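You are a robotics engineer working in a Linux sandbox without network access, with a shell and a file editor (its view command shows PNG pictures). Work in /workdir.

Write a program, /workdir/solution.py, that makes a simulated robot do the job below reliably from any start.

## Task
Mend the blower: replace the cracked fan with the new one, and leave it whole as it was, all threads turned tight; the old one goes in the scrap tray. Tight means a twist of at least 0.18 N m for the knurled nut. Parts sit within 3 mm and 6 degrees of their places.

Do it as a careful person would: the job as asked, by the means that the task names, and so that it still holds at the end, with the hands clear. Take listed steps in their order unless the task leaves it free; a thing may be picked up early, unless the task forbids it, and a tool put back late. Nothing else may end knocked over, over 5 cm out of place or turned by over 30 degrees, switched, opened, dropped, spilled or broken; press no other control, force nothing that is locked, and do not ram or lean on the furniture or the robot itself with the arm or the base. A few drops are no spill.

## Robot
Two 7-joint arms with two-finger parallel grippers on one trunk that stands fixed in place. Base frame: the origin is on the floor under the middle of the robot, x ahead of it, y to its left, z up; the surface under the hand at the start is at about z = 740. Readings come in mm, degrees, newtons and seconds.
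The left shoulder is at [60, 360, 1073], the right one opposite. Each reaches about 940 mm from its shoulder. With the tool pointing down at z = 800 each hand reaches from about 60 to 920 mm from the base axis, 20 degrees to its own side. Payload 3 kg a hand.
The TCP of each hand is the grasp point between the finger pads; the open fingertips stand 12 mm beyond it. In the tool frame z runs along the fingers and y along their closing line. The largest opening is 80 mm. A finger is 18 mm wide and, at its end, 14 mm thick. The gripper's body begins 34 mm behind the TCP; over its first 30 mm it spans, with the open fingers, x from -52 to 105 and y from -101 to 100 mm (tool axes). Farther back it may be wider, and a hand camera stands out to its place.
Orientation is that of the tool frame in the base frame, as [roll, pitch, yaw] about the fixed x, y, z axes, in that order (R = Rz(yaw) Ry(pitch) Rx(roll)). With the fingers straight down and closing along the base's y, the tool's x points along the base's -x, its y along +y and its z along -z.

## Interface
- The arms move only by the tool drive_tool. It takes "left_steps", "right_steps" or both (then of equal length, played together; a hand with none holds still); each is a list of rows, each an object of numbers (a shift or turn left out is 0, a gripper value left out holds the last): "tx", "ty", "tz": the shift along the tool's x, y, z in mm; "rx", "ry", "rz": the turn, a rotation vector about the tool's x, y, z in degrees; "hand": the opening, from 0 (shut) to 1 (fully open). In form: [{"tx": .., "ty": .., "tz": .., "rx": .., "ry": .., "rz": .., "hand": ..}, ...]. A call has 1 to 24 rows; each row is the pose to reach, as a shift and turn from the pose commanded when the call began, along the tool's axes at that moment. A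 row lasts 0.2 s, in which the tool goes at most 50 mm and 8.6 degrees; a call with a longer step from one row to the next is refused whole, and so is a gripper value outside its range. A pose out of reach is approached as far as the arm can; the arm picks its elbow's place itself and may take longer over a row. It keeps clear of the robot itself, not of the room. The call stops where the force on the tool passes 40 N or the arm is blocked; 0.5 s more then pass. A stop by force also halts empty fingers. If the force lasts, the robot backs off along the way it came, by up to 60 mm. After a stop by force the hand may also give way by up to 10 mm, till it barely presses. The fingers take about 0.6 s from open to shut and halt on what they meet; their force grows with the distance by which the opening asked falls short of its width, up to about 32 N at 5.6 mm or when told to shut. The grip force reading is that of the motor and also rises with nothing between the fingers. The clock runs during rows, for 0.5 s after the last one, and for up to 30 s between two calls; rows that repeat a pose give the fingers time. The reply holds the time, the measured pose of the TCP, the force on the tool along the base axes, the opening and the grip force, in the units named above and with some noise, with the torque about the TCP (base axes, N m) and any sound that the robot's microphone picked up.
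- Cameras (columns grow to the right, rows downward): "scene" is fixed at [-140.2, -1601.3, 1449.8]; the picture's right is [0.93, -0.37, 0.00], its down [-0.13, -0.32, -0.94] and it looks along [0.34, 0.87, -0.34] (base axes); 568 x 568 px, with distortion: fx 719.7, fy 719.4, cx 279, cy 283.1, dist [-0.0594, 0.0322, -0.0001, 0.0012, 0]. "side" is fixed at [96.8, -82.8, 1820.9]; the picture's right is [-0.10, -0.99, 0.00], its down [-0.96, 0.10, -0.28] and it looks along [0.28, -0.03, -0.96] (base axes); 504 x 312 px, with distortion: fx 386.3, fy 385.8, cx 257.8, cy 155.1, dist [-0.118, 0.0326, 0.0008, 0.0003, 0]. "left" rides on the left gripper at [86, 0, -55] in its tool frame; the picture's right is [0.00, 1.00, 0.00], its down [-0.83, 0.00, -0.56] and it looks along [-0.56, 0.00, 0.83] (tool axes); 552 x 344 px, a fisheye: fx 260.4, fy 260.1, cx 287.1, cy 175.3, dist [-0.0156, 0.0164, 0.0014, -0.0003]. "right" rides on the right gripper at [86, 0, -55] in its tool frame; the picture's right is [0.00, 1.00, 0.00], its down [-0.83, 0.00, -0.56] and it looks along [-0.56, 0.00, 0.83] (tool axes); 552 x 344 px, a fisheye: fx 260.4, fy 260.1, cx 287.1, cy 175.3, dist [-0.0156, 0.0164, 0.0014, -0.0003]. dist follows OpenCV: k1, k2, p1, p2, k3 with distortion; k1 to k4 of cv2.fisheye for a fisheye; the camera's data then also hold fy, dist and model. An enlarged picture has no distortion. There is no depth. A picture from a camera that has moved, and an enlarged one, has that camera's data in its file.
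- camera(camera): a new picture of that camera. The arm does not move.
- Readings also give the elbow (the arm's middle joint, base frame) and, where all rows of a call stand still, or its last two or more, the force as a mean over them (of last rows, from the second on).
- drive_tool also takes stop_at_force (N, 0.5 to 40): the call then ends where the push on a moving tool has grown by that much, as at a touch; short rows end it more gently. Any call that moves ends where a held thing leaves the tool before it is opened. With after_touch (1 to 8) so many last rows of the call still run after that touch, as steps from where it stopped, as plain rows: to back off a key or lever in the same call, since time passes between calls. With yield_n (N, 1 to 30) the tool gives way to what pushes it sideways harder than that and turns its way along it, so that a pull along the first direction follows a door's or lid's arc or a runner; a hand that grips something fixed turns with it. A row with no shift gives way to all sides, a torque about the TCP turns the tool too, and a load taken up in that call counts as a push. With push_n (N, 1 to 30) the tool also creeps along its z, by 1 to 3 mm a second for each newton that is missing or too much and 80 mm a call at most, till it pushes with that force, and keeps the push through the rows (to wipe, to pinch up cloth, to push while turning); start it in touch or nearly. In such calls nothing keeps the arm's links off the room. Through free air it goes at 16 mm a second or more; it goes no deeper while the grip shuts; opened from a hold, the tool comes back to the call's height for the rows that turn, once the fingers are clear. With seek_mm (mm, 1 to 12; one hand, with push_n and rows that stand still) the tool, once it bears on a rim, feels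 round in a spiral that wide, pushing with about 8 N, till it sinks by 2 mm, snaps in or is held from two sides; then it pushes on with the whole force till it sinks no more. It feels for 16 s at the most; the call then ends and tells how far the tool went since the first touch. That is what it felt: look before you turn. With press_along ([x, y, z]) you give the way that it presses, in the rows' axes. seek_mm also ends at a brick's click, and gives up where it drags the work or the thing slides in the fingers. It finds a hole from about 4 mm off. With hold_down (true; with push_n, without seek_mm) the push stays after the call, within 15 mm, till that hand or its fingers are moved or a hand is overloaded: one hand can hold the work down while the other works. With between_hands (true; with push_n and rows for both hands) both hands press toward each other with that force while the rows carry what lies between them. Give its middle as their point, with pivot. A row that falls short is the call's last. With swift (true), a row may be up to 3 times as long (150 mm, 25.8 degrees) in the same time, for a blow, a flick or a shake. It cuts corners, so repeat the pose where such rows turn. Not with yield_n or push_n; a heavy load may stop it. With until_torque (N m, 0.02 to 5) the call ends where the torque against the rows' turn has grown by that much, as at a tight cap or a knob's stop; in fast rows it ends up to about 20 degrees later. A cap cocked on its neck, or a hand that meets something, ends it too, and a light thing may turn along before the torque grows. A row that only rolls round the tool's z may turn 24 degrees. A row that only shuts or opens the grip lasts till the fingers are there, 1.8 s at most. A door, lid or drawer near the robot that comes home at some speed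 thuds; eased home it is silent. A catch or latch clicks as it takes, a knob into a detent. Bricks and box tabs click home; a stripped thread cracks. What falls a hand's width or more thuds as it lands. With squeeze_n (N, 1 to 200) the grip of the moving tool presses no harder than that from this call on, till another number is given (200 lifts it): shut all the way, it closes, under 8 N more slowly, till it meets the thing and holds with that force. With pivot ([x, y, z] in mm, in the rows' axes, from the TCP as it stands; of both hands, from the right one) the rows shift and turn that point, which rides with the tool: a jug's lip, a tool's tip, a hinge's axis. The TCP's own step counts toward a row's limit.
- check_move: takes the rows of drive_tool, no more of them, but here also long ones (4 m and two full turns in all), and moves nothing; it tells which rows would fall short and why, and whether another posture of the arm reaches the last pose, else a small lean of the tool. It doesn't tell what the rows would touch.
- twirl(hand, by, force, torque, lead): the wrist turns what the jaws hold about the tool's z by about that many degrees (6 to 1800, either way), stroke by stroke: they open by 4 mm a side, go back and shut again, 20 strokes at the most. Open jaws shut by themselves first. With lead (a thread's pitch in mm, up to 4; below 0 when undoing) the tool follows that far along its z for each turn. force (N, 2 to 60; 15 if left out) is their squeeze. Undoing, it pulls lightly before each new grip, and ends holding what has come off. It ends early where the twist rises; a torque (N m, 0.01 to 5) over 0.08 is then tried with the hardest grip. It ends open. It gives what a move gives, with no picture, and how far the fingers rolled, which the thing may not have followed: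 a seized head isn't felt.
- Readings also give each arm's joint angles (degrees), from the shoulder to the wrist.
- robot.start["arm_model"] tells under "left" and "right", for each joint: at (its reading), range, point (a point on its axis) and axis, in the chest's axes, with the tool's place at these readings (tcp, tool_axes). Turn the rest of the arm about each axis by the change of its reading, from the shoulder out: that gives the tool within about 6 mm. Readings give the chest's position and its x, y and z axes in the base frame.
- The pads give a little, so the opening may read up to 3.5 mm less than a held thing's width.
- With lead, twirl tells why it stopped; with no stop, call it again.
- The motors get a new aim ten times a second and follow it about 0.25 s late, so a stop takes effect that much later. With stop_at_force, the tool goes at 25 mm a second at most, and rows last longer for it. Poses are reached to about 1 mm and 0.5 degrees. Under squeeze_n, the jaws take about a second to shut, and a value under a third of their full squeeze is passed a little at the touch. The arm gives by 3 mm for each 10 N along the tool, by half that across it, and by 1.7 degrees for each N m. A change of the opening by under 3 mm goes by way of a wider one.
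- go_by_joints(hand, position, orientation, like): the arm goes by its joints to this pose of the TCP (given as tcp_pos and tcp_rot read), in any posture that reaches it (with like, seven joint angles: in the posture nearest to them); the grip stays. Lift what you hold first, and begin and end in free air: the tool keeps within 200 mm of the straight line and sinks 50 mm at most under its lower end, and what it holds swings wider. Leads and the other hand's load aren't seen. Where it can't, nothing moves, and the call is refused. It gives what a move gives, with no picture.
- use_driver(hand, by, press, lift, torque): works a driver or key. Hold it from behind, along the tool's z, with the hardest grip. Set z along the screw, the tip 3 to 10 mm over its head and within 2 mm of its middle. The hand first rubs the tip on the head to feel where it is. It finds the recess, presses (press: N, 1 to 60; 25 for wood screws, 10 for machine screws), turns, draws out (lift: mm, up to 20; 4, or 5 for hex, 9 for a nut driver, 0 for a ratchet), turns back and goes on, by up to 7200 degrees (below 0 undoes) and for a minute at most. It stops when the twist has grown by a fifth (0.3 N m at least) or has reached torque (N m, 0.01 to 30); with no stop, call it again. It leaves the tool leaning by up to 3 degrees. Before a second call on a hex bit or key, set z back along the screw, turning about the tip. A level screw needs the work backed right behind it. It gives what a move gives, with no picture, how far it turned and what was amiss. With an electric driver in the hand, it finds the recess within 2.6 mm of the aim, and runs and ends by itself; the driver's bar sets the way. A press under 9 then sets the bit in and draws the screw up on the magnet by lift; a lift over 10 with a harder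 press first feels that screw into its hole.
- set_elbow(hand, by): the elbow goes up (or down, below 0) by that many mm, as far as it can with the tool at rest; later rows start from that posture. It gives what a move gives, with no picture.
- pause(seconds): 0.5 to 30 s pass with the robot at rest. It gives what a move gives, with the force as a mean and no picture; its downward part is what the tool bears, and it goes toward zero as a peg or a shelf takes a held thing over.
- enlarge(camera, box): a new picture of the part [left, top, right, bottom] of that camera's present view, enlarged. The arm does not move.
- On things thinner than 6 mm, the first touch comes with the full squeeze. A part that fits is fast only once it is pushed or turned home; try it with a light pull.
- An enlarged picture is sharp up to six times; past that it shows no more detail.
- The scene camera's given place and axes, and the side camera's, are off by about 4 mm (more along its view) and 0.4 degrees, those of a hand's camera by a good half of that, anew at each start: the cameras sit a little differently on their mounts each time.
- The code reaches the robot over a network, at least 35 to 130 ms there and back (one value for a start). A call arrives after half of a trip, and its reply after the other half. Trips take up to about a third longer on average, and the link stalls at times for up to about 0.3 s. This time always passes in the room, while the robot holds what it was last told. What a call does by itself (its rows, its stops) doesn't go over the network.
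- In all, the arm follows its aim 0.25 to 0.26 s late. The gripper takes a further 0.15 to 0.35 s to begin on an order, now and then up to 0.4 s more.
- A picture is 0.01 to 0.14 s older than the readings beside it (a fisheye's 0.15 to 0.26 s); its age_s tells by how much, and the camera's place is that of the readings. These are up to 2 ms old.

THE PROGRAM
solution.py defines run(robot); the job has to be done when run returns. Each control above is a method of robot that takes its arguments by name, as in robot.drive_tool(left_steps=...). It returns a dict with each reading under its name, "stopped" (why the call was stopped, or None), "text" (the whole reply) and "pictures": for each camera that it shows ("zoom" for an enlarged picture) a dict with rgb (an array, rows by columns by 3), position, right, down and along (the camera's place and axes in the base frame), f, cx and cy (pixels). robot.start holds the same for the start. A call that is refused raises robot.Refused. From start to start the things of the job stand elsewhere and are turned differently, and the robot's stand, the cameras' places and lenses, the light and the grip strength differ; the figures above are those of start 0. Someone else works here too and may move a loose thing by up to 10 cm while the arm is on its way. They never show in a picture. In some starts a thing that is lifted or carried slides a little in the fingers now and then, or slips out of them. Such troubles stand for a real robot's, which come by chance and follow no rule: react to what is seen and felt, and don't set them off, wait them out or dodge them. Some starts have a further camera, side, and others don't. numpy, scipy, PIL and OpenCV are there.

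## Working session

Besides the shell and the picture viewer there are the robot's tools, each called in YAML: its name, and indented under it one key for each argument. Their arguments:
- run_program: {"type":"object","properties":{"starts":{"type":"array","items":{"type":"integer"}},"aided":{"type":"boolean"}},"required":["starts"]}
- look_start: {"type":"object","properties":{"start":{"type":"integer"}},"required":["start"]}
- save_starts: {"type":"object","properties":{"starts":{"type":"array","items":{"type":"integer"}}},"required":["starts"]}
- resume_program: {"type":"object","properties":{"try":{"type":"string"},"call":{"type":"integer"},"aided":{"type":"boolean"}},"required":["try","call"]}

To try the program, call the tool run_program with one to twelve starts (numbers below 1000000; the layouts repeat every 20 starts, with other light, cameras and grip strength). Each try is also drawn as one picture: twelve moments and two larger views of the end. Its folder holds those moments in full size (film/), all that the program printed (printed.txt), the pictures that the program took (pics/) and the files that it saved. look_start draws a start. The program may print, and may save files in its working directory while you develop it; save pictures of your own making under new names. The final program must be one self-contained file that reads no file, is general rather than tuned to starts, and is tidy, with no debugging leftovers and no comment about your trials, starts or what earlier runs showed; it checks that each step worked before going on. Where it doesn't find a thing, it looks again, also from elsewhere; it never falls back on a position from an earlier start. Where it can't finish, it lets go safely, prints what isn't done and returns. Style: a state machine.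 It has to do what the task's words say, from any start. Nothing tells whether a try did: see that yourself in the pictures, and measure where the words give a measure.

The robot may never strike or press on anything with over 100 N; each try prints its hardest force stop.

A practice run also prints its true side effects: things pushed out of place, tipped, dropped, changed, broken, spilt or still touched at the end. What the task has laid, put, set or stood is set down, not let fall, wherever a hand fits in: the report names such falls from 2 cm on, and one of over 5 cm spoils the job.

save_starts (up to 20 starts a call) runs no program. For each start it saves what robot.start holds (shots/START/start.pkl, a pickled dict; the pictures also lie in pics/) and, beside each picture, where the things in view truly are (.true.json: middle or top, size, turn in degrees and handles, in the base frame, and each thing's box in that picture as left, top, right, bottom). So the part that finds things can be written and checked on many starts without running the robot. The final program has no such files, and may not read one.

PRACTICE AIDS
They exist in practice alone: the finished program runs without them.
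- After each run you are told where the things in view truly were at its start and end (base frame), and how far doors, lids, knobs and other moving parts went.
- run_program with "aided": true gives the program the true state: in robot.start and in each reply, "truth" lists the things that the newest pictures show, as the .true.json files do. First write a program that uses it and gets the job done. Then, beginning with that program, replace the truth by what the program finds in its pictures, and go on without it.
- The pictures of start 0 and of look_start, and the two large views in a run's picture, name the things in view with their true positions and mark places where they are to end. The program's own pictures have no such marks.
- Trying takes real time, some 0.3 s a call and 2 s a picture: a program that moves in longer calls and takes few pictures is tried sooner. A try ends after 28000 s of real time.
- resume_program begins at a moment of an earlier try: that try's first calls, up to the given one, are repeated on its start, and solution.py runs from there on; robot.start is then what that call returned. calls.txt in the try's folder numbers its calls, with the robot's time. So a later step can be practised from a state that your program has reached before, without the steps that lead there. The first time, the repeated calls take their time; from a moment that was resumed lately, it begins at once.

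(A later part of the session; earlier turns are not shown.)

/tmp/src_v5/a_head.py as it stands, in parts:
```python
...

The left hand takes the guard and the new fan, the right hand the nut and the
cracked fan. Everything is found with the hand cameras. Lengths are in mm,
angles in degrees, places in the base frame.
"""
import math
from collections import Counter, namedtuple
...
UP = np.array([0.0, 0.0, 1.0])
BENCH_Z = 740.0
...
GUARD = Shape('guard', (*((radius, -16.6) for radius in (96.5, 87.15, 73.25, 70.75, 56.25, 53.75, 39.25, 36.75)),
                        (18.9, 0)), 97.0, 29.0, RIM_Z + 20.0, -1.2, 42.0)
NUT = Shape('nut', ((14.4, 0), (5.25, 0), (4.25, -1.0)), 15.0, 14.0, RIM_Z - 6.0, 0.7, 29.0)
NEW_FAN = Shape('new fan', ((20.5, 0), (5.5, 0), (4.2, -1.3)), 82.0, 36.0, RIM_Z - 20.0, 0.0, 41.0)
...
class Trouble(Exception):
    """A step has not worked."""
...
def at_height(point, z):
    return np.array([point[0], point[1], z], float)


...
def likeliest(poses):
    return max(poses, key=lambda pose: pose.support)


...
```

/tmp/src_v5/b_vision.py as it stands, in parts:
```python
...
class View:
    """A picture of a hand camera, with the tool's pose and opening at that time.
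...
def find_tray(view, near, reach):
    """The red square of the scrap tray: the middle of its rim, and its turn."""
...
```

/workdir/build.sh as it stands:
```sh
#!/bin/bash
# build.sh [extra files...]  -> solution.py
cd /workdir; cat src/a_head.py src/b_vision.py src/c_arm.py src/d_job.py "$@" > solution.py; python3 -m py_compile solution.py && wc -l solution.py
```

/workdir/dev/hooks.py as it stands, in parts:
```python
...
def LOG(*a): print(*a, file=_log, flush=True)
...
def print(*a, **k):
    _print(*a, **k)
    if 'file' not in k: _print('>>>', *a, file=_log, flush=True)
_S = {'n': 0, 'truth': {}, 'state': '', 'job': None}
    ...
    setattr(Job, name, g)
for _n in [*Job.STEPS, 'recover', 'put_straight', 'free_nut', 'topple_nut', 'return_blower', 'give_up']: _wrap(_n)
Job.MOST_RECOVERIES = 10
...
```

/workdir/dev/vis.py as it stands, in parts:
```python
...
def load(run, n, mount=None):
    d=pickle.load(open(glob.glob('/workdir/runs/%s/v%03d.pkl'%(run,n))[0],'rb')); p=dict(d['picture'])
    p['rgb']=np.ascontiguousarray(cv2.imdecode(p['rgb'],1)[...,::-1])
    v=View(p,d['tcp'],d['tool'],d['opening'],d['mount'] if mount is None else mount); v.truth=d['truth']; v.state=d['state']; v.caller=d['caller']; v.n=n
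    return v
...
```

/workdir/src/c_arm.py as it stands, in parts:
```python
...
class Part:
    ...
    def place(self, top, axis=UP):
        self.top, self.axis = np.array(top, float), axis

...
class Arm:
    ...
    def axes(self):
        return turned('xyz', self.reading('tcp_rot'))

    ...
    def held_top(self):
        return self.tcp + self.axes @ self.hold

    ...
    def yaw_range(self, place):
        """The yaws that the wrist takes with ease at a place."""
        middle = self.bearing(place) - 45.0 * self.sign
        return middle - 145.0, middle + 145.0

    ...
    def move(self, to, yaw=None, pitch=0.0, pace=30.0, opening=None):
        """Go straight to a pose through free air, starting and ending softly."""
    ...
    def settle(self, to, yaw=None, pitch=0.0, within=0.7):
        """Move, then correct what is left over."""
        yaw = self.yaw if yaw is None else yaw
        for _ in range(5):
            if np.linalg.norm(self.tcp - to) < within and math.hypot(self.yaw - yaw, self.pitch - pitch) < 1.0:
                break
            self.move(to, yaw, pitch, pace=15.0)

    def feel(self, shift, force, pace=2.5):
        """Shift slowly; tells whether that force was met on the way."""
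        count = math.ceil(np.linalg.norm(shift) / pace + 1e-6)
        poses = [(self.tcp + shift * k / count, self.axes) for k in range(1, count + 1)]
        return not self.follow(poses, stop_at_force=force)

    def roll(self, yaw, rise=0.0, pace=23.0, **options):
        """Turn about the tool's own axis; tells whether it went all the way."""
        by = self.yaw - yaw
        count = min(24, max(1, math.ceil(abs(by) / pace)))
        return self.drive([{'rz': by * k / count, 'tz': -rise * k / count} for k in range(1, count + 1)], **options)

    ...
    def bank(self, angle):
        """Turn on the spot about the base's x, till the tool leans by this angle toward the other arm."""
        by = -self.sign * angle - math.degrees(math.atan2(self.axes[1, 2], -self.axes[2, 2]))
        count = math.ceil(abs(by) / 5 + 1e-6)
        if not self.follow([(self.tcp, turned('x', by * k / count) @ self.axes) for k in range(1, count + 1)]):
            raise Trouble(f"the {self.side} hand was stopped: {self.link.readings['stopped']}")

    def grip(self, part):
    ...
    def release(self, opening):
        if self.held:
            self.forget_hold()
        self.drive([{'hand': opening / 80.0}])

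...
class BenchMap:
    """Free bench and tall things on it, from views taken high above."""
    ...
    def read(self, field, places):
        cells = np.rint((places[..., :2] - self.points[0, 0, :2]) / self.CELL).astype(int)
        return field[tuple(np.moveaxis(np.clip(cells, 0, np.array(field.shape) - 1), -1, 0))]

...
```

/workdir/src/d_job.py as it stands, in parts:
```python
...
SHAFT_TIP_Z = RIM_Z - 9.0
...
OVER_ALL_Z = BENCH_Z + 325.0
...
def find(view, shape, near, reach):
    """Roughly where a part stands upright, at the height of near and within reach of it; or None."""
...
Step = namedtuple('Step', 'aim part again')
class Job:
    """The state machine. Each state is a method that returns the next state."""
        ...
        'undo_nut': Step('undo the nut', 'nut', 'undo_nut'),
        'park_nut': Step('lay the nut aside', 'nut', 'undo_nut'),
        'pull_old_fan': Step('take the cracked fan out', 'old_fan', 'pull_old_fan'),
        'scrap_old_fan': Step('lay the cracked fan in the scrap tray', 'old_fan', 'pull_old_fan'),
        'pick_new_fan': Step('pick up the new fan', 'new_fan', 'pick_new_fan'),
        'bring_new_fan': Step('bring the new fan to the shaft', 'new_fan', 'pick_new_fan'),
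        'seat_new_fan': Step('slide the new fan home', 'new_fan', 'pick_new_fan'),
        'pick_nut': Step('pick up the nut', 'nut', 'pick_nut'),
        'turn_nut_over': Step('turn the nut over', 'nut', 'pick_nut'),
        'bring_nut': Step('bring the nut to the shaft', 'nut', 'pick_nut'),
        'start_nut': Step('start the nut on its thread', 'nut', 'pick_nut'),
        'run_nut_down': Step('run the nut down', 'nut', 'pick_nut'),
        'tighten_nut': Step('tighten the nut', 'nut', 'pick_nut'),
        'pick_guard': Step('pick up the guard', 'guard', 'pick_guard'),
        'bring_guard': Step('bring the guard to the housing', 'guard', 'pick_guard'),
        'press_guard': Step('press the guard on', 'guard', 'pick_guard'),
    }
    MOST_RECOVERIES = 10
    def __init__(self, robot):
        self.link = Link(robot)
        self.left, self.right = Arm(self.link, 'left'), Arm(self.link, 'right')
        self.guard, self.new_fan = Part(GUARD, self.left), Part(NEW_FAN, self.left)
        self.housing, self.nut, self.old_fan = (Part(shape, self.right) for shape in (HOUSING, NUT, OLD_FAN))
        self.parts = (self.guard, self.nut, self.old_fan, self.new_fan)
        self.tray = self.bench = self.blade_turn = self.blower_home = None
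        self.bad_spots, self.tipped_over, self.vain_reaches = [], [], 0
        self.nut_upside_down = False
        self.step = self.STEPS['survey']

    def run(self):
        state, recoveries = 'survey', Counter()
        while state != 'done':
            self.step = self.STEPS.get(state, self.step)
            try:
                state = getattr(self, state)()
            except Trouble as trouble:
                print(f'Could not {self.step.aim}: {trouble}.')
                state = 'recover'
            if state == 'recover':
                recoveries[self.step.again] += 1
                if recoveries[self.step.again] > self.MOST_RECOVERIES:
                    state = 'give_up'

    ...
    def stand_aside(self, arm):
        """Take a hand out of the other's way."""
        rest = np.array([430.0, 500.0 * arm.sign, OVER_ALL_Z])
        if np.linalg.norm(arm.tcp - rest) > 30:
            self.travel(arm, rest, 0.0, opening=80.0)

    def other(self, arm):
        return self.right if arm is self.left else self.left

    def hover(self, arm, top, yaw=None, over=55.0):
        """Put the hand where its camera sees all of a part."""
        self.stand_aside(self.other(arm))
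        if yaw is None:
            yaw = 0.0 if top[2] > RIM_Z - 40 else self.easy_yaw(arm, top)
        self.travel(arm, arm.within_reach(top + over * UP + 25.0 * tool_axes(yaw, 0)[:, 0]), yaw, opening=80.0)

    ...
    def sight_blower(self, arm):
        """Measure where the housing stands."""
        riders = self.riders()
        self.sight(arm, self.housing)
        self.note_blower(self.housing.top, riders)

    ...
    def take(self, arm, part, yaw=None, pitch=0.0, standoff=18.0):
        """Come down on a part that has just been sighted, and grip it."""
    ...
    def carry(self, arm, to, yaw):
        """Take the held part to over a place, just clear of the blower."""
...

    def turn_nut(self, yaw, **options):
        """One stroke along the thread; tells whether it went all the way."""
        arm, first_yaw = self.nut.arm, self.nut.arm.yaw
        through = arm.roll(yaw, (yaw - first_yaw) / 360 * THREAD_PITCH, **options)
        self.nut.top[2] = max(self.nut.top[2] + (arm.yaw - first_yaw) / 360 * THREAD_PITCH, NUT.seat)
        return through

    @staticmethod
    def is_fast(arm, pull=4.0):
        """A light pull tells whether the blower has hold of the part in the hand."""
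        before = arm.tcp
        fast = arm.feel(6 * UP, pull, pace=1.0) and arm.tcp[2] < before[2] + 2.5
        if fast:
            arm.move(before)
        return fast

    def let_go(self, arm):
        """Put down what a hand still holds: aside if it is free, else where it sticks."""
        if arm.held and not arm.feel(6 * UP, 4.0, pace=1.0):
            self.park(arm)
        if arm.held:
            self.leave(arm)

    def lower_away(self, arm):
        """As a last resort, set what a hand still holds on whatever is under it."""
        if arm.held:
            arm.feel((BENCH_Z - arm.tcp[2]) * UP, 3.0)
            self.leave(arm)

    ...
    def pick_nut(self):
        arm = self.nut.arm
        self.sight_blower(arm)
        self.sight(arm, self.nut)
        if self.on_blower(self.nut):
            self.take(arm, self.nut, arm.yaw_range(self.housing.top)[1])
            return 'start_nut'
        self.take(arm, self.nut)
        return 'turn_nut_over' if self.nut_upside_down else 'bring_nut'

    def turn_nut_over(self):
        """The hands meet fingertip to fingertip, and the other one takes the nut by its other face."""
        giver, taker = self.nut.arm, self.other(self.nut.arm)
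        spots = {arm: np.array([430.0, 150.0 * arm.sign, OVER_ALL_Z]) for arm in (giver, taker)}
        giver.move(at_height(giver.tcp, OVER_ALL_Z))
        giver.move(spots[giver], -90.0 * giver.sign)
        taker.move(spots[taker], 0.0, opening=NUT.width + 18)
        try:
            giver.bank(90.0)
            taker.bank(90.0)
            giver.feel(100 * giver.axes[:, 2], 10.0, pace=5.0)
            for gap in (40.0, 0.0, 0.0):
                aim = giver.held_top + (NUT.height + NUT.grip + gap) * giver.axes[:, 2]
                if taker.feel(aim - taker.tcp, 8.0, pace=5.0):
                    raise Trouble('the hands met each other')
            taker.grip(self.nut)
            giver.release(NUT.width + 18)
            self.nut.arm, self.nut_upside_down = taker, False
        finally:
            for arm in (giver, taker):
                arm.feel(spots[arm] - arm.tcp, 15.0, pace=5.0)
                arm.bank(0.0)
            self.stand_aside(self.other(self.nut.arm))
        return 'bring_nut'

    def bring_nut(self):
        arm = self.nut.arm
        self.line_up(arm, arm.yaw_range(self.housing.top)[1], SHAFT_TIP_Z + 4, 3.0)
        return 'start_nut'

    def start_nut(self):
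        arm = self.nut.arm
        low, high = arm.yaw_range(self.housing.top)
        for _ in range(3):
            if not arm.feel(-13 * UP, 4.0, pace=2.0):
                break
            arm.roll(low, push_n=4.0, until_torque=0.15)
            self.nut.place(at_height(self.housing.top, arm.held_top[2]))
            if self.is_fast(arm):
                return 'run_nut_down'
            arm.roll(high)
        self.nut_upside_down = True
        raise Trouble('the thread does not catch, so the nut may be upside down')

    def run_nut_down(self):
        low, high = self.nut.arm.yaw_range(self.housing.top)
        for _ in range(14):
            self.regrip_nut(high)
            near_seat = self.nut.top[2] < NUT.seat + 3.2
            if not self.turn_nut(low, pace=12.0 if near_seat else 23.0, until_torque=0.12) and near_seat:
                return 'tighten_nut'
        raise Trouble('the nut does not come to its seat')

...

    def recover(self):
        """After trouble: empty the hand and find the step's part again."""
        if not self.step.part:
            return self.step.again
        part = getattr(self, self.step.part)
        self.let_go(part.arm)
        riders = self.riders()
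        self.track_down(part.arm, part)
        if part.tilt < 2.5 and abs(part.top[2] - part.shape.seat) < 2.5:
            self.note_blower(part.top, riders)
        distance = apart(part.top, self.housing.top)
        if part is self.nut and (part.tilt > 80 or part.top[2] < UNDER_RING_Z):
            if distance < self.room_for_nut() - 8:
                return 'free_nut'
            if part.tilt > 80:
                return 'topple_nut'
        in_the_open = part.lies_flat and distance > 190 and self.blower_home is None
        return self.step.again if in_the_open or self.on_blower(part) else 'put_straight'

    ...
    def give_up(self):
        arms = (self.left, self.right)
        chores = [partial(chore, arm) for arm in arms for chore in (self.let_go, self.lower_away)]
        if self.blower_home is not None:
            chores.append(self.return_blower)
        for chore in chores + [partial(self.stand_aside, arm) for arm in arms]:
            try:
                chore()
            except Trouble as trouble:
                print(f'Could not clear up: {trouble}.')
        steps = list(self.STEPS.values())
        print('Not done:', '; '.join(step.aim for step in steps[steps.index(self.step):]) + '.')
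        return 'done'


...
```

```bash
cd /workdir; cp -r src /tmp/src_v6; python3 - <<'E'
import re
p='src/d_job.py'; s=open(p).read()
def rep(a,b):
    global s
    assert s.count(a)==1,(s.count(a),a)
    s=s.replace(a,b)
rep("""        'turn_nut_over': Step('turn the nut over', 'nut', 'pick_nut'),\n""","")
rep("""        self.nut_upside_down = False
        self.step""","""        self.hands_face = False
        self.step""")
rep("""            if state == 'recover':
""","""            if state in ('recover', 'turn_nut_over'):
""")
a=s.index("        self.take(arm, self.nut)\n        return 'turn_nut_over' if"); b=s.index("    def bring_nut(self):")
s=s[:a]+"        self.take(arm, self.nut)\n        return 'bring_nut'\n\n"+s[b:]
a=s.index("    def start_nut(self):"); b=s.index("    def run_nut_down(self):")
s=s[:a]+'''    def start_nut(self):
        """A nut that is upside down finds no thread: it slides down over the shaft."""
        arm = self.nut.arm
        low, high = arm.yaw_range(self.housing.top)
        start, pitch = arm.tcp, arm.pitch
        came_over_tip = arm.held_top[2] > SHAFT_TIP_Z + NUT.height
        for _ in range(3):
            if not arm.feel((NUT.seat - 5 - arm.held_top[2]) * UP, 4.0, pace=2.0):
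                raise Trouble('the nut meets nothing')
            arm.roll(low, push_n=4.0, until_torque=0.15)
            self.nut.place(at_height(self.housing.top, arm.held_top[2]))
            is_down = self.nut.top[2] < NUT.seat + 4
            if not (is_down and came_over_tip) and self.is_fast(arm):
                return 'run_nut_down'
            if is_down:
                return 'turn_nut_over'
            arm.roll(high)
            arm.settle(start, high, pitch)
        raise Trouble('the thread does not catch')

'''+s[b:]
rep('''    def recover(self):
        """After trouble: empty the hand and find the step's part again."""
        if not self.step.part:
            return self.step.again
        part = getattr(self, self.step.part)
''','''    def turn_nut_over(self):
        """The hands meet fingertip to fingertip, and the other one takes the nut by its other face."""
        print('The nut is upside down; turning it over.')
        giver, taker = self.nut.arm, self.other(self.nut.arm)
        self.carry(giver, giver.tcp, -90.0 * giver.sign)
        giver.move(at_height(giver.tcp, OVER_ALL_Z))
        giver.move(self.meeting_place(giver))
        taker.move(self.meeting_place(taker), 0.0, opening=NUT.width + 18)
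        self.hands_face = True
        giver.bank(90.0)
        taker.bank(90.0)
        giver.feel(100 * giver.axes[:, 2], 10.0, pace=5.0)
        for gap in (40.0, 0.0, 0.0):
            aim = giver.held_top + (NUT.height + NUT.grip + gap) * giver.axes[:, 2]
            if taker.feel(aim - taker.tcp, 8.0, pace=5.0):
                raise Trouble('the hands met each other')
        taker.grip(self.nut)
        giver.release(NUT.width + 18)
        self.nut.arm = taker
        self.part_hands()
        return 'bring_nut'

    def recover(self):
        """After trouble: empty the hand and find the step's part again."""
        if not self.step.part:
            return self.step.again
        part = getattr(self, self.step.part)
        self.part_hands()
''')
rep('''    def hover(self, arm, top, yaw=None, over=55.0):''','''    @staticmethod
    def meeting_place(arm):
        return np.array([430.0, 150.0 * arm.sign, OVER_ALL_Z])

    def part_hands(self):
        """If the hands face each other, draw them back and point them down; the one without the nut stands aside."""
        if self.hands_face:
            for arm in (self.other(self.nut.arm), self.nut.arm):
                arm.feel(self.meeting_place(arm) - arm.tcp, 15.0, pace=5.0)
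                arm.bank(0.0)
            self.hands_face = False
            self.stand_aside(self.other(self.nut.arm))

    def hover(self, arm, top, yaw=None, over=55.0):''')
rep("""        chores = [partial(chore, arm) for arm in arms for chore in (self.let_go, self.lower_away)]
""","""        chores = [self.part_hands] + [partial(chore, arm) for arm in arms for chore in (self.let_go, self.lower_away)]
""")
open(p,'w').write(s)
p='src/a_head.py'; s=open(p).read()
rep("""The left hand takes the guard and the new fan, the right hand the nut and the
cracked fan. Everything is found with the hand cameras. Lengths are in mm,
angles in degrees, places in the base frame.
""","""The left hand takes the guard and the new fan, the right hand the nut and the
cracked fan; a nut that has to be turned over changes hands. Everything is
found with the hand cameras. Lengths are in mm, angles in degrees, places in
the base frame.
""")
open(p,'w').write(s)
E
cat > dev/flip.py <<'E'

# ===== practice: turn the nut over right after it has come off =====
_pn0 = Job.park_nut
def _pn(s):
    if not _S.get('flipped'):
        _S['flipped'] = True
        LOG('INJECT flip'); s.turn_nut_over()
        if _S['n'] % 2 or True:
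            r = _pn0(s)
            if int(s.housing.top[0]) % 2: s.nut.arm = s.left
            return r
    return _pn0(s)
Job.park_nut = _pn
E
sed -i "s/for _n in \[\*Job.STEPS, 'recover',/for _n in [*Job.STEPS, 'turn_nut_over', 'recover',/" dev/hooks.py
cat > dev/flip.py <<'E'

# ===== practice: turn the nut over right after it has come off (on odd x: twice laid down so that the right hand finds it flipped) =====
_pn0 = Job.park_nut
def _pn(s):
    if not _S.get('flipped'):
        _S['flipped'] = True
        LOG('INJECT flip'); s.turn_nut_over()
    return _pn0(s)
Job.park_nut = _pn
E
./build.sh dev/hooks.py dev/flip.py; awk 'length>120' src/*.py
```

```text
1505 solution.py
```

```bash
cd /workdir; cat > dev/flip.py <<'E'

# ===== practice: turn the nut over right after it has come off; mostly the left hand undoes it, so that the right finds it flipped =====
_pn0, _un0 = Job.park_nut, Job.undo_nut
def _un(s):
    if not _S.get('chosen'):
        _S['chosen'] = True
        if int(s.housing.top[0]) % 4:
            s.sight_blower(s.right); s.nut.arm = s.left
    return _un0(s)
def _pn(s):
    if not _S.get('flipped'):
        _S['flipped'] = True
        LOG('INJECT flip', s.nut.arm.side); s.turn_nut_over()
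    return _pn0(s)
Job.park_nut, Job.undo_nut = _pn, _un
E
./build.sh dev/hooks.py dev/flip.py
```

```text
1511 solution.py
```

run_program:
  starts: [182,183,184,185,186,188,194,197]
  aided: true

```text
start 182: the program ran to its end; ended at 558 s after 298 calls; force stops 0; side effects: none; picture: runs/041_start182/film.png
truly, at the start (base frame, mm): fan housing middle [433.0, 16.0, 796.0], turned -44.0 degrees; fan middle [531.0, 382.0, 758.0], turned 10.0 degrees; knurled nut middle [433.0, 16.0, 839.0], turned -44.0 degrees; fan guard middle [433.0, 16.0, 858.0], turned -44.0 degrees; cracked fan middle [432.0, 11.0, 814.0], turned -44.0 degrees; scrap top [456.0, -294.0, 744.0], turned -90.0 degrees; leaflet middle [733.0, 23.0, 873.0], turned -83.0 degrees; scrap tray middle [456.0, -294.0, 755.0], turned -90.0 degrees
truly, at the end (base frame, mm): fan housing middle [432.0, 17.0, 796.0], turned -45.0 degrees; fan middle [427.0, 20.0, 814.0], turned -143.0 degrees; knurled nut middle [432.0, 17.0, 839.0], turned -91.0 degrees; fan guard middle [432.0, 17.0, 858.0], turned -49.0 degrees; cracked fan middle [456.0, -300.0, 762.0], turned -39.0 degrees; scrap top [456.0, -294.0, 744.0], turned -90.0 degrees; scrap tray middle [456.0, -294.0, 755.0], turned -90.0 degrees
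The nut is upside down; turning it over.
The nut is upside down; turning it over.
The blower is mended.

start 183: the program ran to its end; ended at 555 s after 296 calls; force stops 0; side effects: none; picture: runs/041_start183/film.png
truly, at the start (base frame, mm): fan housing middle [635.0, -44.0, 796.0], turned -66.0 degrees; fan middle [691.0, 288.0, 758.0], turned 170.0 degrees; knurled nut middle [635.0, -44.0, 839.0], turned -66.0 degrees; fan guard middle [635.0, -44.0, 858.0], turned -66.0 degrees; cracked fan middle [632.0, -48.0, 814.0], turned -66.0 degrees; scrap top [503.0, -382.0, 744.0], turned -93.0 degrees; scrap tray middle [503.0, -382.0, 755.0], turned -93.0 degrees
truly, at the end (base frame, mm): fan housing middle [634.0, -44.0, 796.0], turned -66.0 degrees; fan middle [638.0, -47.0, 814.0], turned 35.0 degrees; knurled nut middle [634.0, -44.0, 839.0], turned -100.0 degrees; fan guard middle [634.0, -44.0, 858.0], turned -66.0 degrees; cracked fan middle [497.0, -381.0, 762.0], turned -67.0 degrees; scrap top [503.0, -382.0, 744.0], turned -93.0 degrees; scrap tray middle [503.0, -382.0, 755.0], turned -93.0 degrees
The nut is upside down; turning it over.
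The nut is upside down; turning it over.
The blower is mended.

start 184: the program ran to its end; ended at 604 s after 333 calls; force stops 0; side effects: none; picture: runs/041_start184/film.png
truly, at the start (base frame, mm): fan housing middle [520.0, 113.0, 796.0], turned -67.0 degrees; fan middle [438.0, 379.0, 758.0], turned -21.0 degrees; knurled nut middle [520.0, 113.0, 839.0], turned -67.0 degrees; fan guard middle [520.0, 113.0, 858.0], turned -67.0 degrees; cracked fan middle [516.0, 109.0, 814.0], turned -67.0 degrees; scrap top [443.0, -267.0, 744.0], turned -105.0 degrees; scrap tray middle [443.0, -267.0, 755.0], turned -105.0 degrees; leaflet middle [790.0, -59.0, 873.0], turned -89.0 degrees
truly, at the end (base frame, mm): fan housing middle [518.0, 113.0, 796.0], turned -69.0 degrees; fan middle [516.0, 118.0, 814.0], turned 179.0 degrees; knurled nut middle [518.0, 113.0, 839.0], turned 39.0 degrees; fan guard middle [518.0, 113.0, 858.0], turned -69.0 degrees; cracked fan middle [440.0, -271.0, 762.0], turned -68.0 degrees; scrap top [443.0, -267.0, 744.0], turned -105.0 degrees; scrap tray middle [443.0, -267.0, 755.0], turned -105.0 degrees
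The nut is upside down; turning it over.
The nut is upside down; turning it over.
The blower is mended.

start 185: the program ran to its end; ended at 383 s after 219 calls; force stops 0; side effects: none; picture: runs/041_start185/film.png
truly, at the start (base frame, mm): fan housing middle [443.0, -81.0, 796.0], turned -141.0 degrees; fan middle [606.0, 186.0, 758.0], turned -96.0 degrees; knurled nut middle [443.0, -81.0, 839.0], turned -141.0 degrees; fan guard middle [443.0, -81.0, 858.0], turned -141.0 degrees; cracked fan middle [439.0, -79.0, 814.0], turned -141.0 degrees; scrap top [478.0, -397.0, 744.0], turned -123.0 degrees; scrap tray middle [478.0, -397.0, 755.0], turned -123.0 degrees; leaflet middle [769.0, -158.0, 873.0], turned -91.0 degrees
truly, at the end (base frame, mm): fan housing middle [443.0, -81.0, 796.0], turned -141.0 degrees; fan middle [439.0, -78.0, 814.0], turned -151.0 degrees; knurled nut middle [341.0, -535.0, 747.0], turned 120.0 degrees; fan guard middle [365.0, 161.0, 754.0], turned -141.0 degrees; cracked fan middle [472.0, -399.0, 762.0], turned -146.0 degrees; scrap top [478.0, -397.0, 744.0], turned -123.0 degrees; scrap tray middle [478.0, -397.0, 755.0], turned -123.0 degrees
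The nut is upside down; turning it over.
Could not bring the nut to the shaft: the right hand fell short of its aim.
Could not bring the nut to the shaft: the right hand fell short of its aim.
Could not bring the nut to the shaft: the right hand fell short of its aim.
Could not bring the nut to the shaft: the right hand fell short of its aim.
Could not bring the nut to the shaft: the right hand fell short of its aim.
Could not bring the nut to the shaft: the right hand fell short of its aim.
Could not bring the nut to the shaft: the right hand fell short of its aim.
Could not bring the nut to the shaft: the right hand fell short of its aim.
Could not bring the nut to the shaft: the right hand fell short of its aim.
Could not bring the nut to the shaft: the right hand fell short of its aim.
Could not bring the nut to the shaft: the right hand fell short of its aim.
Could not clear up: the right hand fell short of its aim.
Not done: bring the nut to the shaft; start the nut on its thread; run the nut down; tighten the nut; pick up the guard; bring the guard to the housing; press the guard on.

start 186: the program ran to its end; ended at 552 s after 294 calls; force stops 0; side effects: none; picture: runs/041_start186/film.png
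truly, at the start (base frame, mm): fan housing middle [441.0, -133.0, 796.0], turned -93.0 degrees; fan middle [453.0, 201.0, 758.0], turned -10.0 degrees; knurled nut middle [441.0, -133.0, 839.0], turned -93.0 degrees; fan guard middle [441.0, -133.0, 858.0], turned -93.0 degrees; cracked fan middle [436.0, -135.0, 814.0], turned -93.0 degrees; scrap top [437.0, -418.0, 744.0], turned -75.0 degrees; scrap tray middle [437.0, -418.0, 755.0], turned -75.0 degrees; leaflet middle [776.0, -195.0, 873.0], turned -100.0 degrees
truly, at the end (base frame, mm): fan housing middle [440.0, -131.0, 796.0], turned -92.0 degrees; fan middle [435.0, -129.0, 814.0], turned -134.0 degrees; knurled nut middle [440.0, -131.0, 839.0], turned -155.0 degrees; fan guard middle [440.0, -131.0, 858.0], turned -93.0 degrees; cracked fan middle [432.0, -419.0, 762.0], turned -93.0 degrees; scrap top [437.0, -418.0, 744.0], turned -75.0 degrees; scrap tray middle [437.0, -418.0, 755.0], turned -75.0 degrees
The nut is upside down; turning it over.
The nut is upside down; turning it over.
The blower is mended.

start 188: the program ran to its end; ended at 590 s after 318 calls; force stops 0; side effects: none; picture: runs/041_start188/film.png
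truly, at the start (base frame, mm): fan housing middle [544.0, 31.0, 796.0], turned -93.0 degrees; fan middle [685.0, 448.0, 758.0], turned -124.0 degrees; knurled nut middle [544.0, 31.0, 839.0], turned -93.0 degrees; fan guard middle [544.0, 31.0, 858.0], turned -93.0 degrees; cracked fan middle [539.0, 29.0, 814.0], turned -93.0 degrees; scrap top [621.0, -260.0, 744.0], turned -82.0 degrees; scrap tray middle [621.0, -260.0, 755.0], turned -82.0 degrees; leaflet middle [893.0, 55.0, 873.0], turned -86.0 degrees
truly, at the end (base frame, mm): fan housing middle [542.0, 35.0, 796.0], turned -94.0 degrees; fan middle [547.0, 32.0, 814.0], turned 35.0 degrees; knurled nut middle [542.0, 35.0, 839.0], turned 104.0 degrees; fan guard middle [542.0, 35.0, 858.0], turned -94.0 degrees; cracked fan middle [615.0, -260.0, 762.0], turned -91.0 degrees; scrap top [621.0, -260.0, 744.0], turned -82.0 degrees; scrap tray middle [621.0, -260.0, 755.0], turned -82.0 degrees
The nut is upside down; turning it over.
The nut is upside down; turning it over.
The blower is mended.

start 194: the program ran to its end; ended at 568 s after 298 calls; force stops 0; side effects: none; picture: runs/041_start194/film.png
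truly, at the start (base frame, mm): fan housing middle [494.0, 74.0, 796.0], turned -48.0 degrees; fan middle [589.0, 406.0, 758.0], turned -71.0 degrees; knurled nut middle [494.0, 74.0, 839.0], turned -48.0 degrees; fan guard middle [494.0, 74.0, 858.0], turned -48.0 degrees; cracked fan middle [492.0, 69.0, 814.0], turned -48.0 degrees; scrap top [651.0, -246.0, 744.0], turned -88.0 degrees; scrap tray middle [651.0, -246.0, 755.0], turned -88.0 degrees; leaflet middle [865.0, 172.0, 873.0], turned -88.0 degrees
truly, at the end (base frame, mm): fan housing middle [491.0, 73.0, 796.0], turned -49.0 degrees; fan middle [495.0, 77.0, 814.0], turned 109.0 degrees; knurled nut middle [491.0, 73.0, 839.0], turned -117.0 degrees; fan guard middle [491.0, 73.0, 858.0], turned -49.0 degrees; cracked fan middle [653.0, -252.0, 762.0], turned -49.0 degrees; scrap top [651.0, -246.0, 744.0], turned -88.0 degrees
The nut is upside down; turning it over.
The nut is upside down; turning it over.
The blower is mended.

start 197: the program ran to its end; ended at 581 s after 325 calls; force stops 0; side effects: none; picture: runs/041_start197/film.png
truly, at the start (base frame, mm): fan housing middle [462.0, -23.0, 796.0], turned -83.0 degrees; fan middle [677.0, 200.0, 758.0], turned -5.0 degrees; knurled nut middle [462.0, -23.0, 839.0], turned -83.0 degrees; fan guard middle [462.0, -23.0, 858.0], turned -83.0 degrees; cracked fan middle [457.0, -26.0, 814.0], turned -83.0 degrees; scrap top [486.0, -279.0, 744.0], turned -93.0 degrees; scrap tray middle [486.0, -279.0, 755.0], turned -93.0 degrees; leaflet middle [757.0, -237.0, 873.0], turned -98.0 degrees
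truly, at the end (base frame, mm): fan housing middle [462.0, -23.0, 796.0], turned -84.0 degrees; fan middle [461.0, -18.0, 814.0], turned 162.0 degrees; knurled nut middle [462.0, -23.0, 839.0], turned -138.0 degrees; fan guard middle [462.0, -23.0, 858.0], turned -84.0 degrees; cracked fan middle [475.0, -281.0, 762.0], turned -83.0 degrees; scrap top [486.0, -279.0, 744.0], turned -93.0 degrees; scrap tray middle [486.0, -279.0, 755.0], turned -93.0 degrees
The nut is upside down; turning it over.
The nut is upside down; turning it over.
The blower is mended.
```

```bash
cd /workdir; awk '/STATE turn_nut_over/{f=1} f' runs/041_start185/log.txt | grep -E "^STATE|^>>>| r (drive|set_e|go_by)" | cut -c1-250 | sed -E 's/\| fan.*//; s/F \[.*\] T [-0-9.]+//' | head -120
```

```text
STATE turn_nut_over 161.2 
>>> The nut is upside down; turning it over.
   173.8 r drive n13  [428.9, -149.0, 1065.0] [-180.0, 0.1, 179.9]  w 47.0 0.0 J [9, -22, 20, 142, 8, 60, 23] 
   182.3 r drive n19  [429.6, -149.6, 1064.5] [89.9, -0.3, 179.9]  w 47.0 0.1 J [24, -11, -23, 154, 89, 86, -54] 
   192.4 r drive n24 {'stop_at_force': 8.0} [429.5, -30.7, 1064.7] [90.0, -0.3, 180.0]  w 47.0 0.0 J [33, -6, -12, 150, 106, 76, -55] 
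   194.0 r drive n5 {'stop_at_force': 8.0} [430.6, -5.7, 1064.8] [90.0, -0.3, 180.0]  w 47.0 0.0 J [35, -5, -10, 148, 110, 75, -56] 
   196.3 r drive n9 {'stop_at_force': 8.0} [428.5, 35.0, 1061.9] [90.0, -0.3, 180.0]  w 47.0 0.0 J [38, -2, -7, 144, 115, 72, -56] 
   197.1 r drive n1 {'stop_at_force': 8.0} [430.1, 35.0, 1063.3] [90.0, -0.3, 180.0]  w 47.0 0.1 J [37, -2, -7, 144, 115, 72, -56] 
   198.8 r drive n1  [430.1, 35.2, 1064.0] [90.0, -0.3, 180.0]  w 29.5 28.0 J [37, -2, -7, 144, 115, 72, -56] 
   214.2 r drive n24 {'stop_at_force': 15.0} [430.2, -83.0, 1064.0] [90.0, -0.3, 180.0]  w 29.0 28.2 J [28, -9, -15, 152, 99, 81, -55] 
   217.6 r drive n14 {'stop_at_force': 15.0} [429.3, -150.9, 1064.3] [90.0, -0.3, 180.0]  w 29.0 27.7 J [22, -11, -21, 154, 89, 86, -54] 
   221.9 r drive n19  [430.0, -151.1, 1064.9] [-179.8, 0.2, 179.5]  w 29.0 27.5 J [9, -22, 20, 142, 8, 60, 23] 
STATE park_nut 226.4 
   231.0 r drive n19  [340.9, -534.4, 876.3] [179.9, 0.1, -179.9]  w 29.0 28.1 J [-17, -13, -17, 169, -9, 25, -26] 
   232.9 r drive n7  [340.4, -534.9, 773.7] [179.9, -0.3, -179.9]  w 29.0 28.3 J [-21, 13, -4, 165, 22, 3, -48] 
   235.9 r drive n15 {'stop_at_force': 3.0} [339.1, -535.5, 754.2] [179.9, -0.3, -179.9]  w 29.0 28.0 J [-28, 18, 2, 163, 24, -1, -50] stopped in row 12 (right hand): the force on the tool changed by as much as was asked; the
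   237.0 r drive n1  [339.2, -535.5, 754.2] [179.9, -0.3, -179.9]  w 47.3 0.1 J [-28, 18, 2, 163, 24, -1, -50] 
   238.2 r drive n3  [340.2, -535.1, 785.0] [179.9, 0.0, -179.8]  w 47.3 0.0 J [-18, 10, -8, 166, 21, 4, -47] 
   239.3 r drive n3  [314.9, -535.2, 808.1] [-180.0, 0.0, -179.8]  w 79.9 0.0 J [-12, 2, -21, 171, 6, 7, -39] 
STATE pull_old_fan 239.3 
   241.0 r drive n5  [313.5, -535.0, 911.9] [-179.8, 0.0, -179.8]  w 79.9 0.1 J [-16, -27, -23, 171, -18, 35, -22] 
   244.9 r drive n17  [420.3, -82.6, 912.6] [179.9, 0.0, 180.0]  w 79.9 0.1 J [53, 0, -15, 146, 0, 34, 38] 
   245.7 r drive n1  [418.3, -82.2, 886.4] [179.9, 0.0, 180.0]  w 79.9 0.1 J [53, 3, -15, 146, 2, 30, 36] 
   247.0 r drive n3  [442.8, -79.8, 850.0] [-179.7, 0.1, 179.9]  w 58.9 0.0 J [51, 12, -14, 142, 6, 26, 32] 
   248.6 r drive n5 {'stop_at_force': 6.0} [439.6, -80.6, 831.7] [-179.7, 0.2, 179.9]  w 58.9 0.1 J [51, 14, -13, 143, 7, 23, 31] 
   249.3 r drive n1  [442.2, -79.5, 832.0] [180.0, -0.2, 179.9]  w 58.9 0.0 J [50, 15, -13, 142, 8, 24, 30] 
   250.1 r drive n1  [441.2, -80.4, 832.3] [180.0, -0.2, 179.9]  w 58.9 0.1 J [50, 14, -13, 142, 8, 24, 30] 
   251.8 r drive n1  [441.2, -80.3, 831.5] [179.9, -0.2, 179.9]  w 40.3 28.1 J [50, 15, -13, 142, 8, 24, 30] 
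STATE scrap_old_fan 251.8 
   255.3 r drive n15 {'stop_at_force': 10.0} [440.4, -80.5, 907.5] [180.0, -0.2, -180.0]  w 40.3 28.1 J [51, 3, -14, 142, 2, 35, 35] 
   258.7 r drive n14  [478.6, -394.9, 905.4] [-179.9, 0.2, -179.9]  w 40.3 27.5 J [34, -6, -40, 152, -7, 32, 0] 
   259.6 r drive n1  [475.5, -396.3, 905.2] [-179.9, 0.2, -179.9]  w 40.3 27.5 J [34, -6, -40, 153, -8, 32, 0] 
   261.5 r drive n7  [473.7, -396.7, 799.9] [179.7, -0.2, -179.9]  w 39.4 27.8 J [28, 16, -27, 151, 28, 16, -26] 
   264.5 r drive n15 {'stop_at_force': 3.0} [473.8, -396.1, 780.3] [179.8, -0.2, -179.9]  w 39.4 27.6 J [24, 20, -22, 150, 33, 14, -30] stopped in row 12 (right hand): the force on the tool changed by as much as was asked; the
   265.7 r drive n1  [473.8, -396.2, 780.2] [179.8, -0.2, -179.9]  w 58.6 0.1 J [24, 20, -22, 150, 33, 14, -30] 
   266.8 r drive n3  [474.1, -396.6, 809.2] [179.8, -0.1, -179.9]  w 58.6 0.1 J [30, 14, -30, 152, 25, 18, -23] 
   268.0 r drive n3  [450.1, -393.8, 836.0] [-179.8, 0.2, -179.9]  w 79.5 0.0 J [36, 6, -39, 158, 11, 18, -13] 
STATE pick_new_fan 268.0 
   269.4 r drive n4  [448.9, -395.6, 913.4] [179.9, -0.1, -179.9]  w 79.5 0.1 J [33, -13, -41, 157, -15, 34, 5] 
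   271.6 r drive n8  [429.4, -501.0, 1063.1] [179.9, 0.0, 179.7]  w 79.5 0.0 J [22, -34, -39, 146, -23, 64, -2] 
STATE bring_new_fan 287.3 
STATE seat_new_fan 300.4 
STATE pick_nut 329.4 
   335.9 r set_e n0 {'by': 150.0} [429.7, -500.6, 1063.1] [179.9, 0.0, 179.7]  w 79.5 0.1 J [7, -29, -26, 146, -14, 61, -9] 
   339.7 r drive n16  [416.2, -80.2, 907.8] [-179.9, -0.1, -179.8]  w 79.5 0.1 J [30, 0, 9, 146, 0, 34, 38] 
   344.2 r drive n17  [311.7, -535.8, 909.3] [179.7, 0.0, 179.9]  w 79.5 0.0 J [12, -39, -59, 169, -48, 46, -2] 
   345.9 r set_e n0 {'by': 150.0} [311.9, -535.6, 909.3] [179.7, 0.1, 179.9]  w 79.5 0.1 J [-18, -26, -22, 172, -16, 34, -24] 
   347.4 r drive n5  [313.2, -534.5, 811.0] [-179.9, -0.2, 179.8]  w 79.5 0.0 J [-9, 1, -25, 172, 2, 8, -35] 
   348.4 r drive n1  [315.6, -528.8, 808.8] [-179.9, -0.2, 179.8]  w 79.5 0.1 J [-8, 2, -24, 172, 4, 7, -36] 
   349.8 r drive n3  [288.3, -497.0, 770.8] [179.9, 0.3, -179.7]  w 46.5 0.3 J [-41, 13, 23, 172, 48, -6, -67] 
   351.3 r drive n5 {'stop_at_force': 6.0} [287.9, -497.0, 756.2] [179.9, 0.3, -179.7]  w 46.5 0.0 J [-47, 18, 28, 171, 46, -11, -67] 
   352.1 r drive n1  [288.0, -496.6, 754.1] [179.9, 0.3, 179.8]  w 46.5 0.0 J [-48, 19, 28, 171, 46, -12, -67] 
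   352.8 r drive n1  [287.7, -496.6, 755.0] [-179.8, 0.0, 179.8]  w 46.5 0.1 J [-45, 18, 26, 171, 47, -11, -67] 
   354.5 r drive n1  [287.5, -496.9, 755.0] [-179.7, 0.0, 179.8]  w 29.3 28.4 J [-45, 18, 26, 171, 47, -11, -67] 
STATE bring_nut 354.5 
   357.5 r drive n8  [288.8, -497.3, 876.9] [179.8, -0.2, 179.7]  w 29.3 27.6 J [-107, 18, 86, 151, 144, -33, -169] 
   358.8 r drive n11  [287.0, -496.7, 876.1] [-179.8, 0.1, -137.4]  w 29.3 27.9 J [-108, 20, 89, 153, 142, -33, -209] 
   359.7 r set_e n0 {'by': 150.0} [287.5, -496.4, 875.3] [-179.8, 0.1, -136.9]  w 29.3 27.7 J [-108, 20, 89, 153, 141, -33, -209] 
   361.2 r drive n24  [292.9, -479.2, 873.6] [-179.8, 0.0, -130.1]  w 29.3 27.6 J [-105, 20, 90, 154, 140, -33, -209] 
   362.0 r drive n10  [293.7, -481.3, 872.3] [-179.3, 0.0, -129.1]  w 29.3 28.6 J [-105, 20, 90, 154, 139, -32, -210] 
>>> Could not bring the nut to the shaft: the right hand fell short of its aim.
STATE recover 362.0 
   363.7 r drive n7 {'stop_at_force': 4.0} [294.0, -480.7, 875.5] [-178.8, -0.1, -129.2]  w 29.3 28.0 J [-107, 20, 92, 154, 139, -32, -210] 
   365.3 r drive n4  [293.2, -480.8, 875.3] [-179.4, 0.7, -179.6]  w 29.2 28.4 J [-105, 15, 88, 152, 148, -30, -170] 
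   366.8 r drive n4  [339.6, -535.1, 878.8] [-179.8, 0.4, 179.5]  w 29.2 27.7 J [-67, 14, 40, 137, 164, -33, -194] 
   368.7 r drive n7  [340.7, -535.5, 771.4] [179.8, 0.0, 179.5]  w 29.2 28.1 J [-54, 29, 31, 138, 137, -21, -165] 
   371.4 r drive n14 {'stop_at_force': 3.0} [340.5, -535.4, 755.7] [179.8, 0.0, 179.5]  w 29.2 28.1 J [-50, 31, 27, 138, 135, -19, -162] stopped in row 10 (right hand): the force on the tool changed by as much as was asked; th
   372.5 r drive n1  [340.5, -535.5, 755.7] [179.8, 0.1, 179.5]  w 47.5 0.0 J [-50, 31, 27, 138, 135, -19, -162] 
   373.7 r drive n3  [340.7, -536.6, 786.3] [-179.8, -0.3, 179.6]  w 47.5 0.0 J [-57, 28, 34, 138, 138, -24, -166] 
   375.2 r drive n8  [340.9, -537.3, 875.6] [-179.7, 0.0, 179.7]  w 47.5 0.1 J [-65, 15, 38, 137, 163, -33, -193] 
>>> Could not bring the nut to the shaft: the right hand fell short of its aim.
STATE recover 375.2 
   376.0 r drive n5  [340.6, -537.2, 877.8] [179.9, 0.3, 179.7]  w 47.5 0.1 J [-67, 14, 39, 137, 164, -33, -194] 
>>> Could not bring the nut to the shaft: the right hand fell short of its aim.
STATE recover 376.0 
   376.7 r drive n5  [339.8, -536.3, 881.1] [-179.7, 0.7, 179.7]  w 47.5 0.1 J [-67, 13, 39, 137, 164, -33, -195] 
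>>> Could not bring the nut to the shaft: the right hand fell short of its aim.
STATE recover 376.7 
   377.5 r drive n5  [340.2, -536.5, 882.9] [-179.7, 0.7, 179.7]  w 47.5 0.0 J [-67, 13, 40, 137, 165, -33, -195] 
>>> Could not bring the nut to the shaft: the right hand fell short of its aim.
STATE recover 377.5 
   378.2 r drive n5  [339.4, -535.6, 884.8] [-179.3, 1.0, 179.7]  w 47.5 0.1 J [-68, 12, 41, 138, 165, -33, -195] 
>>> Could not bring the nut to the shaft: the right hand fell short of its aim.
STATE recover 378.2 
   379.0 r drive n5  [339.3, -535.9, 886.5] [-179.4, 1.0, 179.7]  w 47.5 0.3 J [-70, 12, 42, 138, 165, -33, -195] 
>>> Could not bring the nut to the shaft: the right hand fell short of its aim.
STATE recover 379.0 
   379.8 r drive n5  [338.1, -535.2, 888.5] [-179.3, 1.7, 179.7]  w 47.5 0.0 J [-73, 12, 45, 138, 165, -32, -195] 
>>> Could not bring the nut to the shaft: the right hand fell short of its aim.
STATE recover 379.8 
   380.5 r drive n5  [338.5, -534.8, 890.1] [-179.3, 1.7, 179.7]  w 47.5 0.0 J [-74, 12, 46, 138, 165, -33, -195] 
>>> Could not bring the nut to the shaft: the right hand fell short of its aim.
STATE recover 380.5 
   381.2 r drive n5  [338.4, -535.0, 891.2] [-179.3, 1.7, 179.7]  w 47.5 0.0 J [-75, 12, 47, 138, 165, -33, -195] 
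>>> Could not bring the nut to the shaft: the right hand fell short of its aim.
STATE recover 381.2 
   382.0 r drive n5  [336.8, -535.1, 892.8] [-179.3, 2.2, 179.7]  w 47.5 0.1 J [-78, 11, 51, 139, 164, -33, -195] 
>>> Could not bring the nut to the shaft: the right hand fell short of its aim.
STATE give_up 382.0 
   382.8 r drive n1  [337.1, -534.7, 893.0] [-179.3, 2.2, 179.7]  w 47.5 0.0 J [-78, 11, 51, 139, 164, -33, -195] 
>>> Could not clear up: the right hand fell short of its aim.
>>> Not done: bring the nut to the shaft; start the nut on its thread; run the nut down; tighten the nut; pick up the guard; bring the guard to the housing; press the guard on.
```

```bash
cd /workdir; python3 - <<'E'
import pickle,glob,numpy as np
f=sorted(glob.glob('shots/*/start.pkl'))[0]
s=pickle.load(open(f,'rb'))
m=s['arm_model']['right']
import pprint; pprint.pprint(m,width=200)
E
python3 - <<'E'
import glob,re,numpy as np
bad={}
n=0
for f in sorted(glob.glob('/workdir/runs/0[2-4]*/log.txt')):
    n+=1
    for l in open(f):
        m=re.match(r'   \S+ ([lr]) \w+ n\d+ (?:\{.*?\})? ?\[(.*?)\].*J \[(.*?)\]',l)
        if m:
            J=list(map(int,m[3].split(','))); p=list(map(float,m[2].split(',')))
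            r=np.hypot(p[0]-60,abs(p[1]-(360 if m[1]=='l' else -360)))
            if J[5]<-3 or (abs(J[4])>75 and p[2]<1000): bad.setdefault(f[14:-8],[]).append((m[1],round(r),round(p[2]),J))
print(n,len(bad))
for k,v in bad.items(): print(k,len(v),min(v,key=lambda x:x[3][5]))
E
```

```text
{'at': [4.04, -13.58, 4.19, 127.37, 1.08, 66.17, 7.69],
 'axis': [[0.0, 0.0, 1.0], [-0.0705, 0.9975, 0.0], [-0.2342, -0.0165, 0.9721], [-0.1412, 0.9898, -0.0172], [0.9066, 0.1223, -0.404], [-0.1337, 0.991, 0.0], [0.0001, 0.0, -1.0]],
 'point': [[60.0, -360.0, 0.0], [60.0, -360.0, 0.0], [-14.0, -365.2, 307.2], [65.4, -353.6, 326.5], [446.3, -300.6, 246.8], [446.3, -300.6, 246.8], [533.5, -288.8, 139.8]],
 'range': [[-164.0, 164.0], [-99.0, 99.0], [-164.0, 164.0], [6.0, 174.0], [-164.0, 164.0], [-33.0, 179.0], [-209.0, 119.0]],
 'slides': [False, False, False, False, False, False, False],
 'tcp': [533.5, -288.8, 39.8],
 'tool_axes': [[-1.0, 0.0001, -0.0001], [0.0001, 1.0, 0.0], [0.0001, 0.0, -1.0]]}
100 2
035_start310 1 ('r', 404, 888, [-47, -68, 88, 149, 76, 72, -14])
041_start185 28 ('r', 267, 877, [-107, 18, 86, 151, 144, -33, -169])
```

```bash
cd /workdir; ls runs/036_start313 | head -8; ls runs/035_start301 | head; cat > /tmp/spots.py <<'E'
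import sys,pickle,glob,re,numpy as np,cv2
src=''.join(open('/workdir/src/'+f).read() for f in ('a_head.py','b_vision.py','c_arm.py','d_job.py'))
exec(src)
class L: pass
res=[]
for d in sorted(glob.glob('/workdir/runs/03[56]_*')):
    st=int(d.split('start')[1])
    if st>320: continue
    try: P=[pickle.load(open(d+'/v%03d.pkl'%k,'rb')) for k in (1,2)]
    except FileNotFoundError: print('no',d); continue
    views=[]
    for p in P:
        pic=dict(p['picture']); pic['rgb']=cv2.imdecode(pic['rgb'],1)[...,::-1]
        views.append(View(pic,p['tcp'],p['tool'],p['opening'],p['mount']))
    middle=np.array([550.,0,0])
    guard,fan=([find(v,s,at_height(middle,z),600.) for v in views] for s,z in ((GUARD,GUARD.seat),(NEW_FAN,BENCH_Z+36)))
    tray,tt=max((find_tray(v,middle,700.) for v in views),key=lambda s:s[0].support)
    guard,fan=(likeliest(filter(None,p)).top for p in (guard,fan))
    b=BenchMap(views,guard,fan,tray.top,tt)
    res.append((st,b,guard,fan,tray.top))
pickle.dump([(st,b.__dict__,g,f,t) for st,b,g,f,t in res],open('/tmp/maps.pkl','wb'))
E
python3 /tmp/spots.py; ls -la /tmp/maps.pkl
```

```text
calls.txt
film.png
log.txt
meas.pkl
printed.txt
solution.py
v001.pkl
v002.pkl
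calls.txt
film.png
log.txt
meas.pkl
printed.txt
solution.py
v001.pkl
v002.pkl
v003.pkl
v004.pkl
-rw-r--r-- 1 agent agent 62023398 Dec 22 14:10 /tmp/maps.pkl
```

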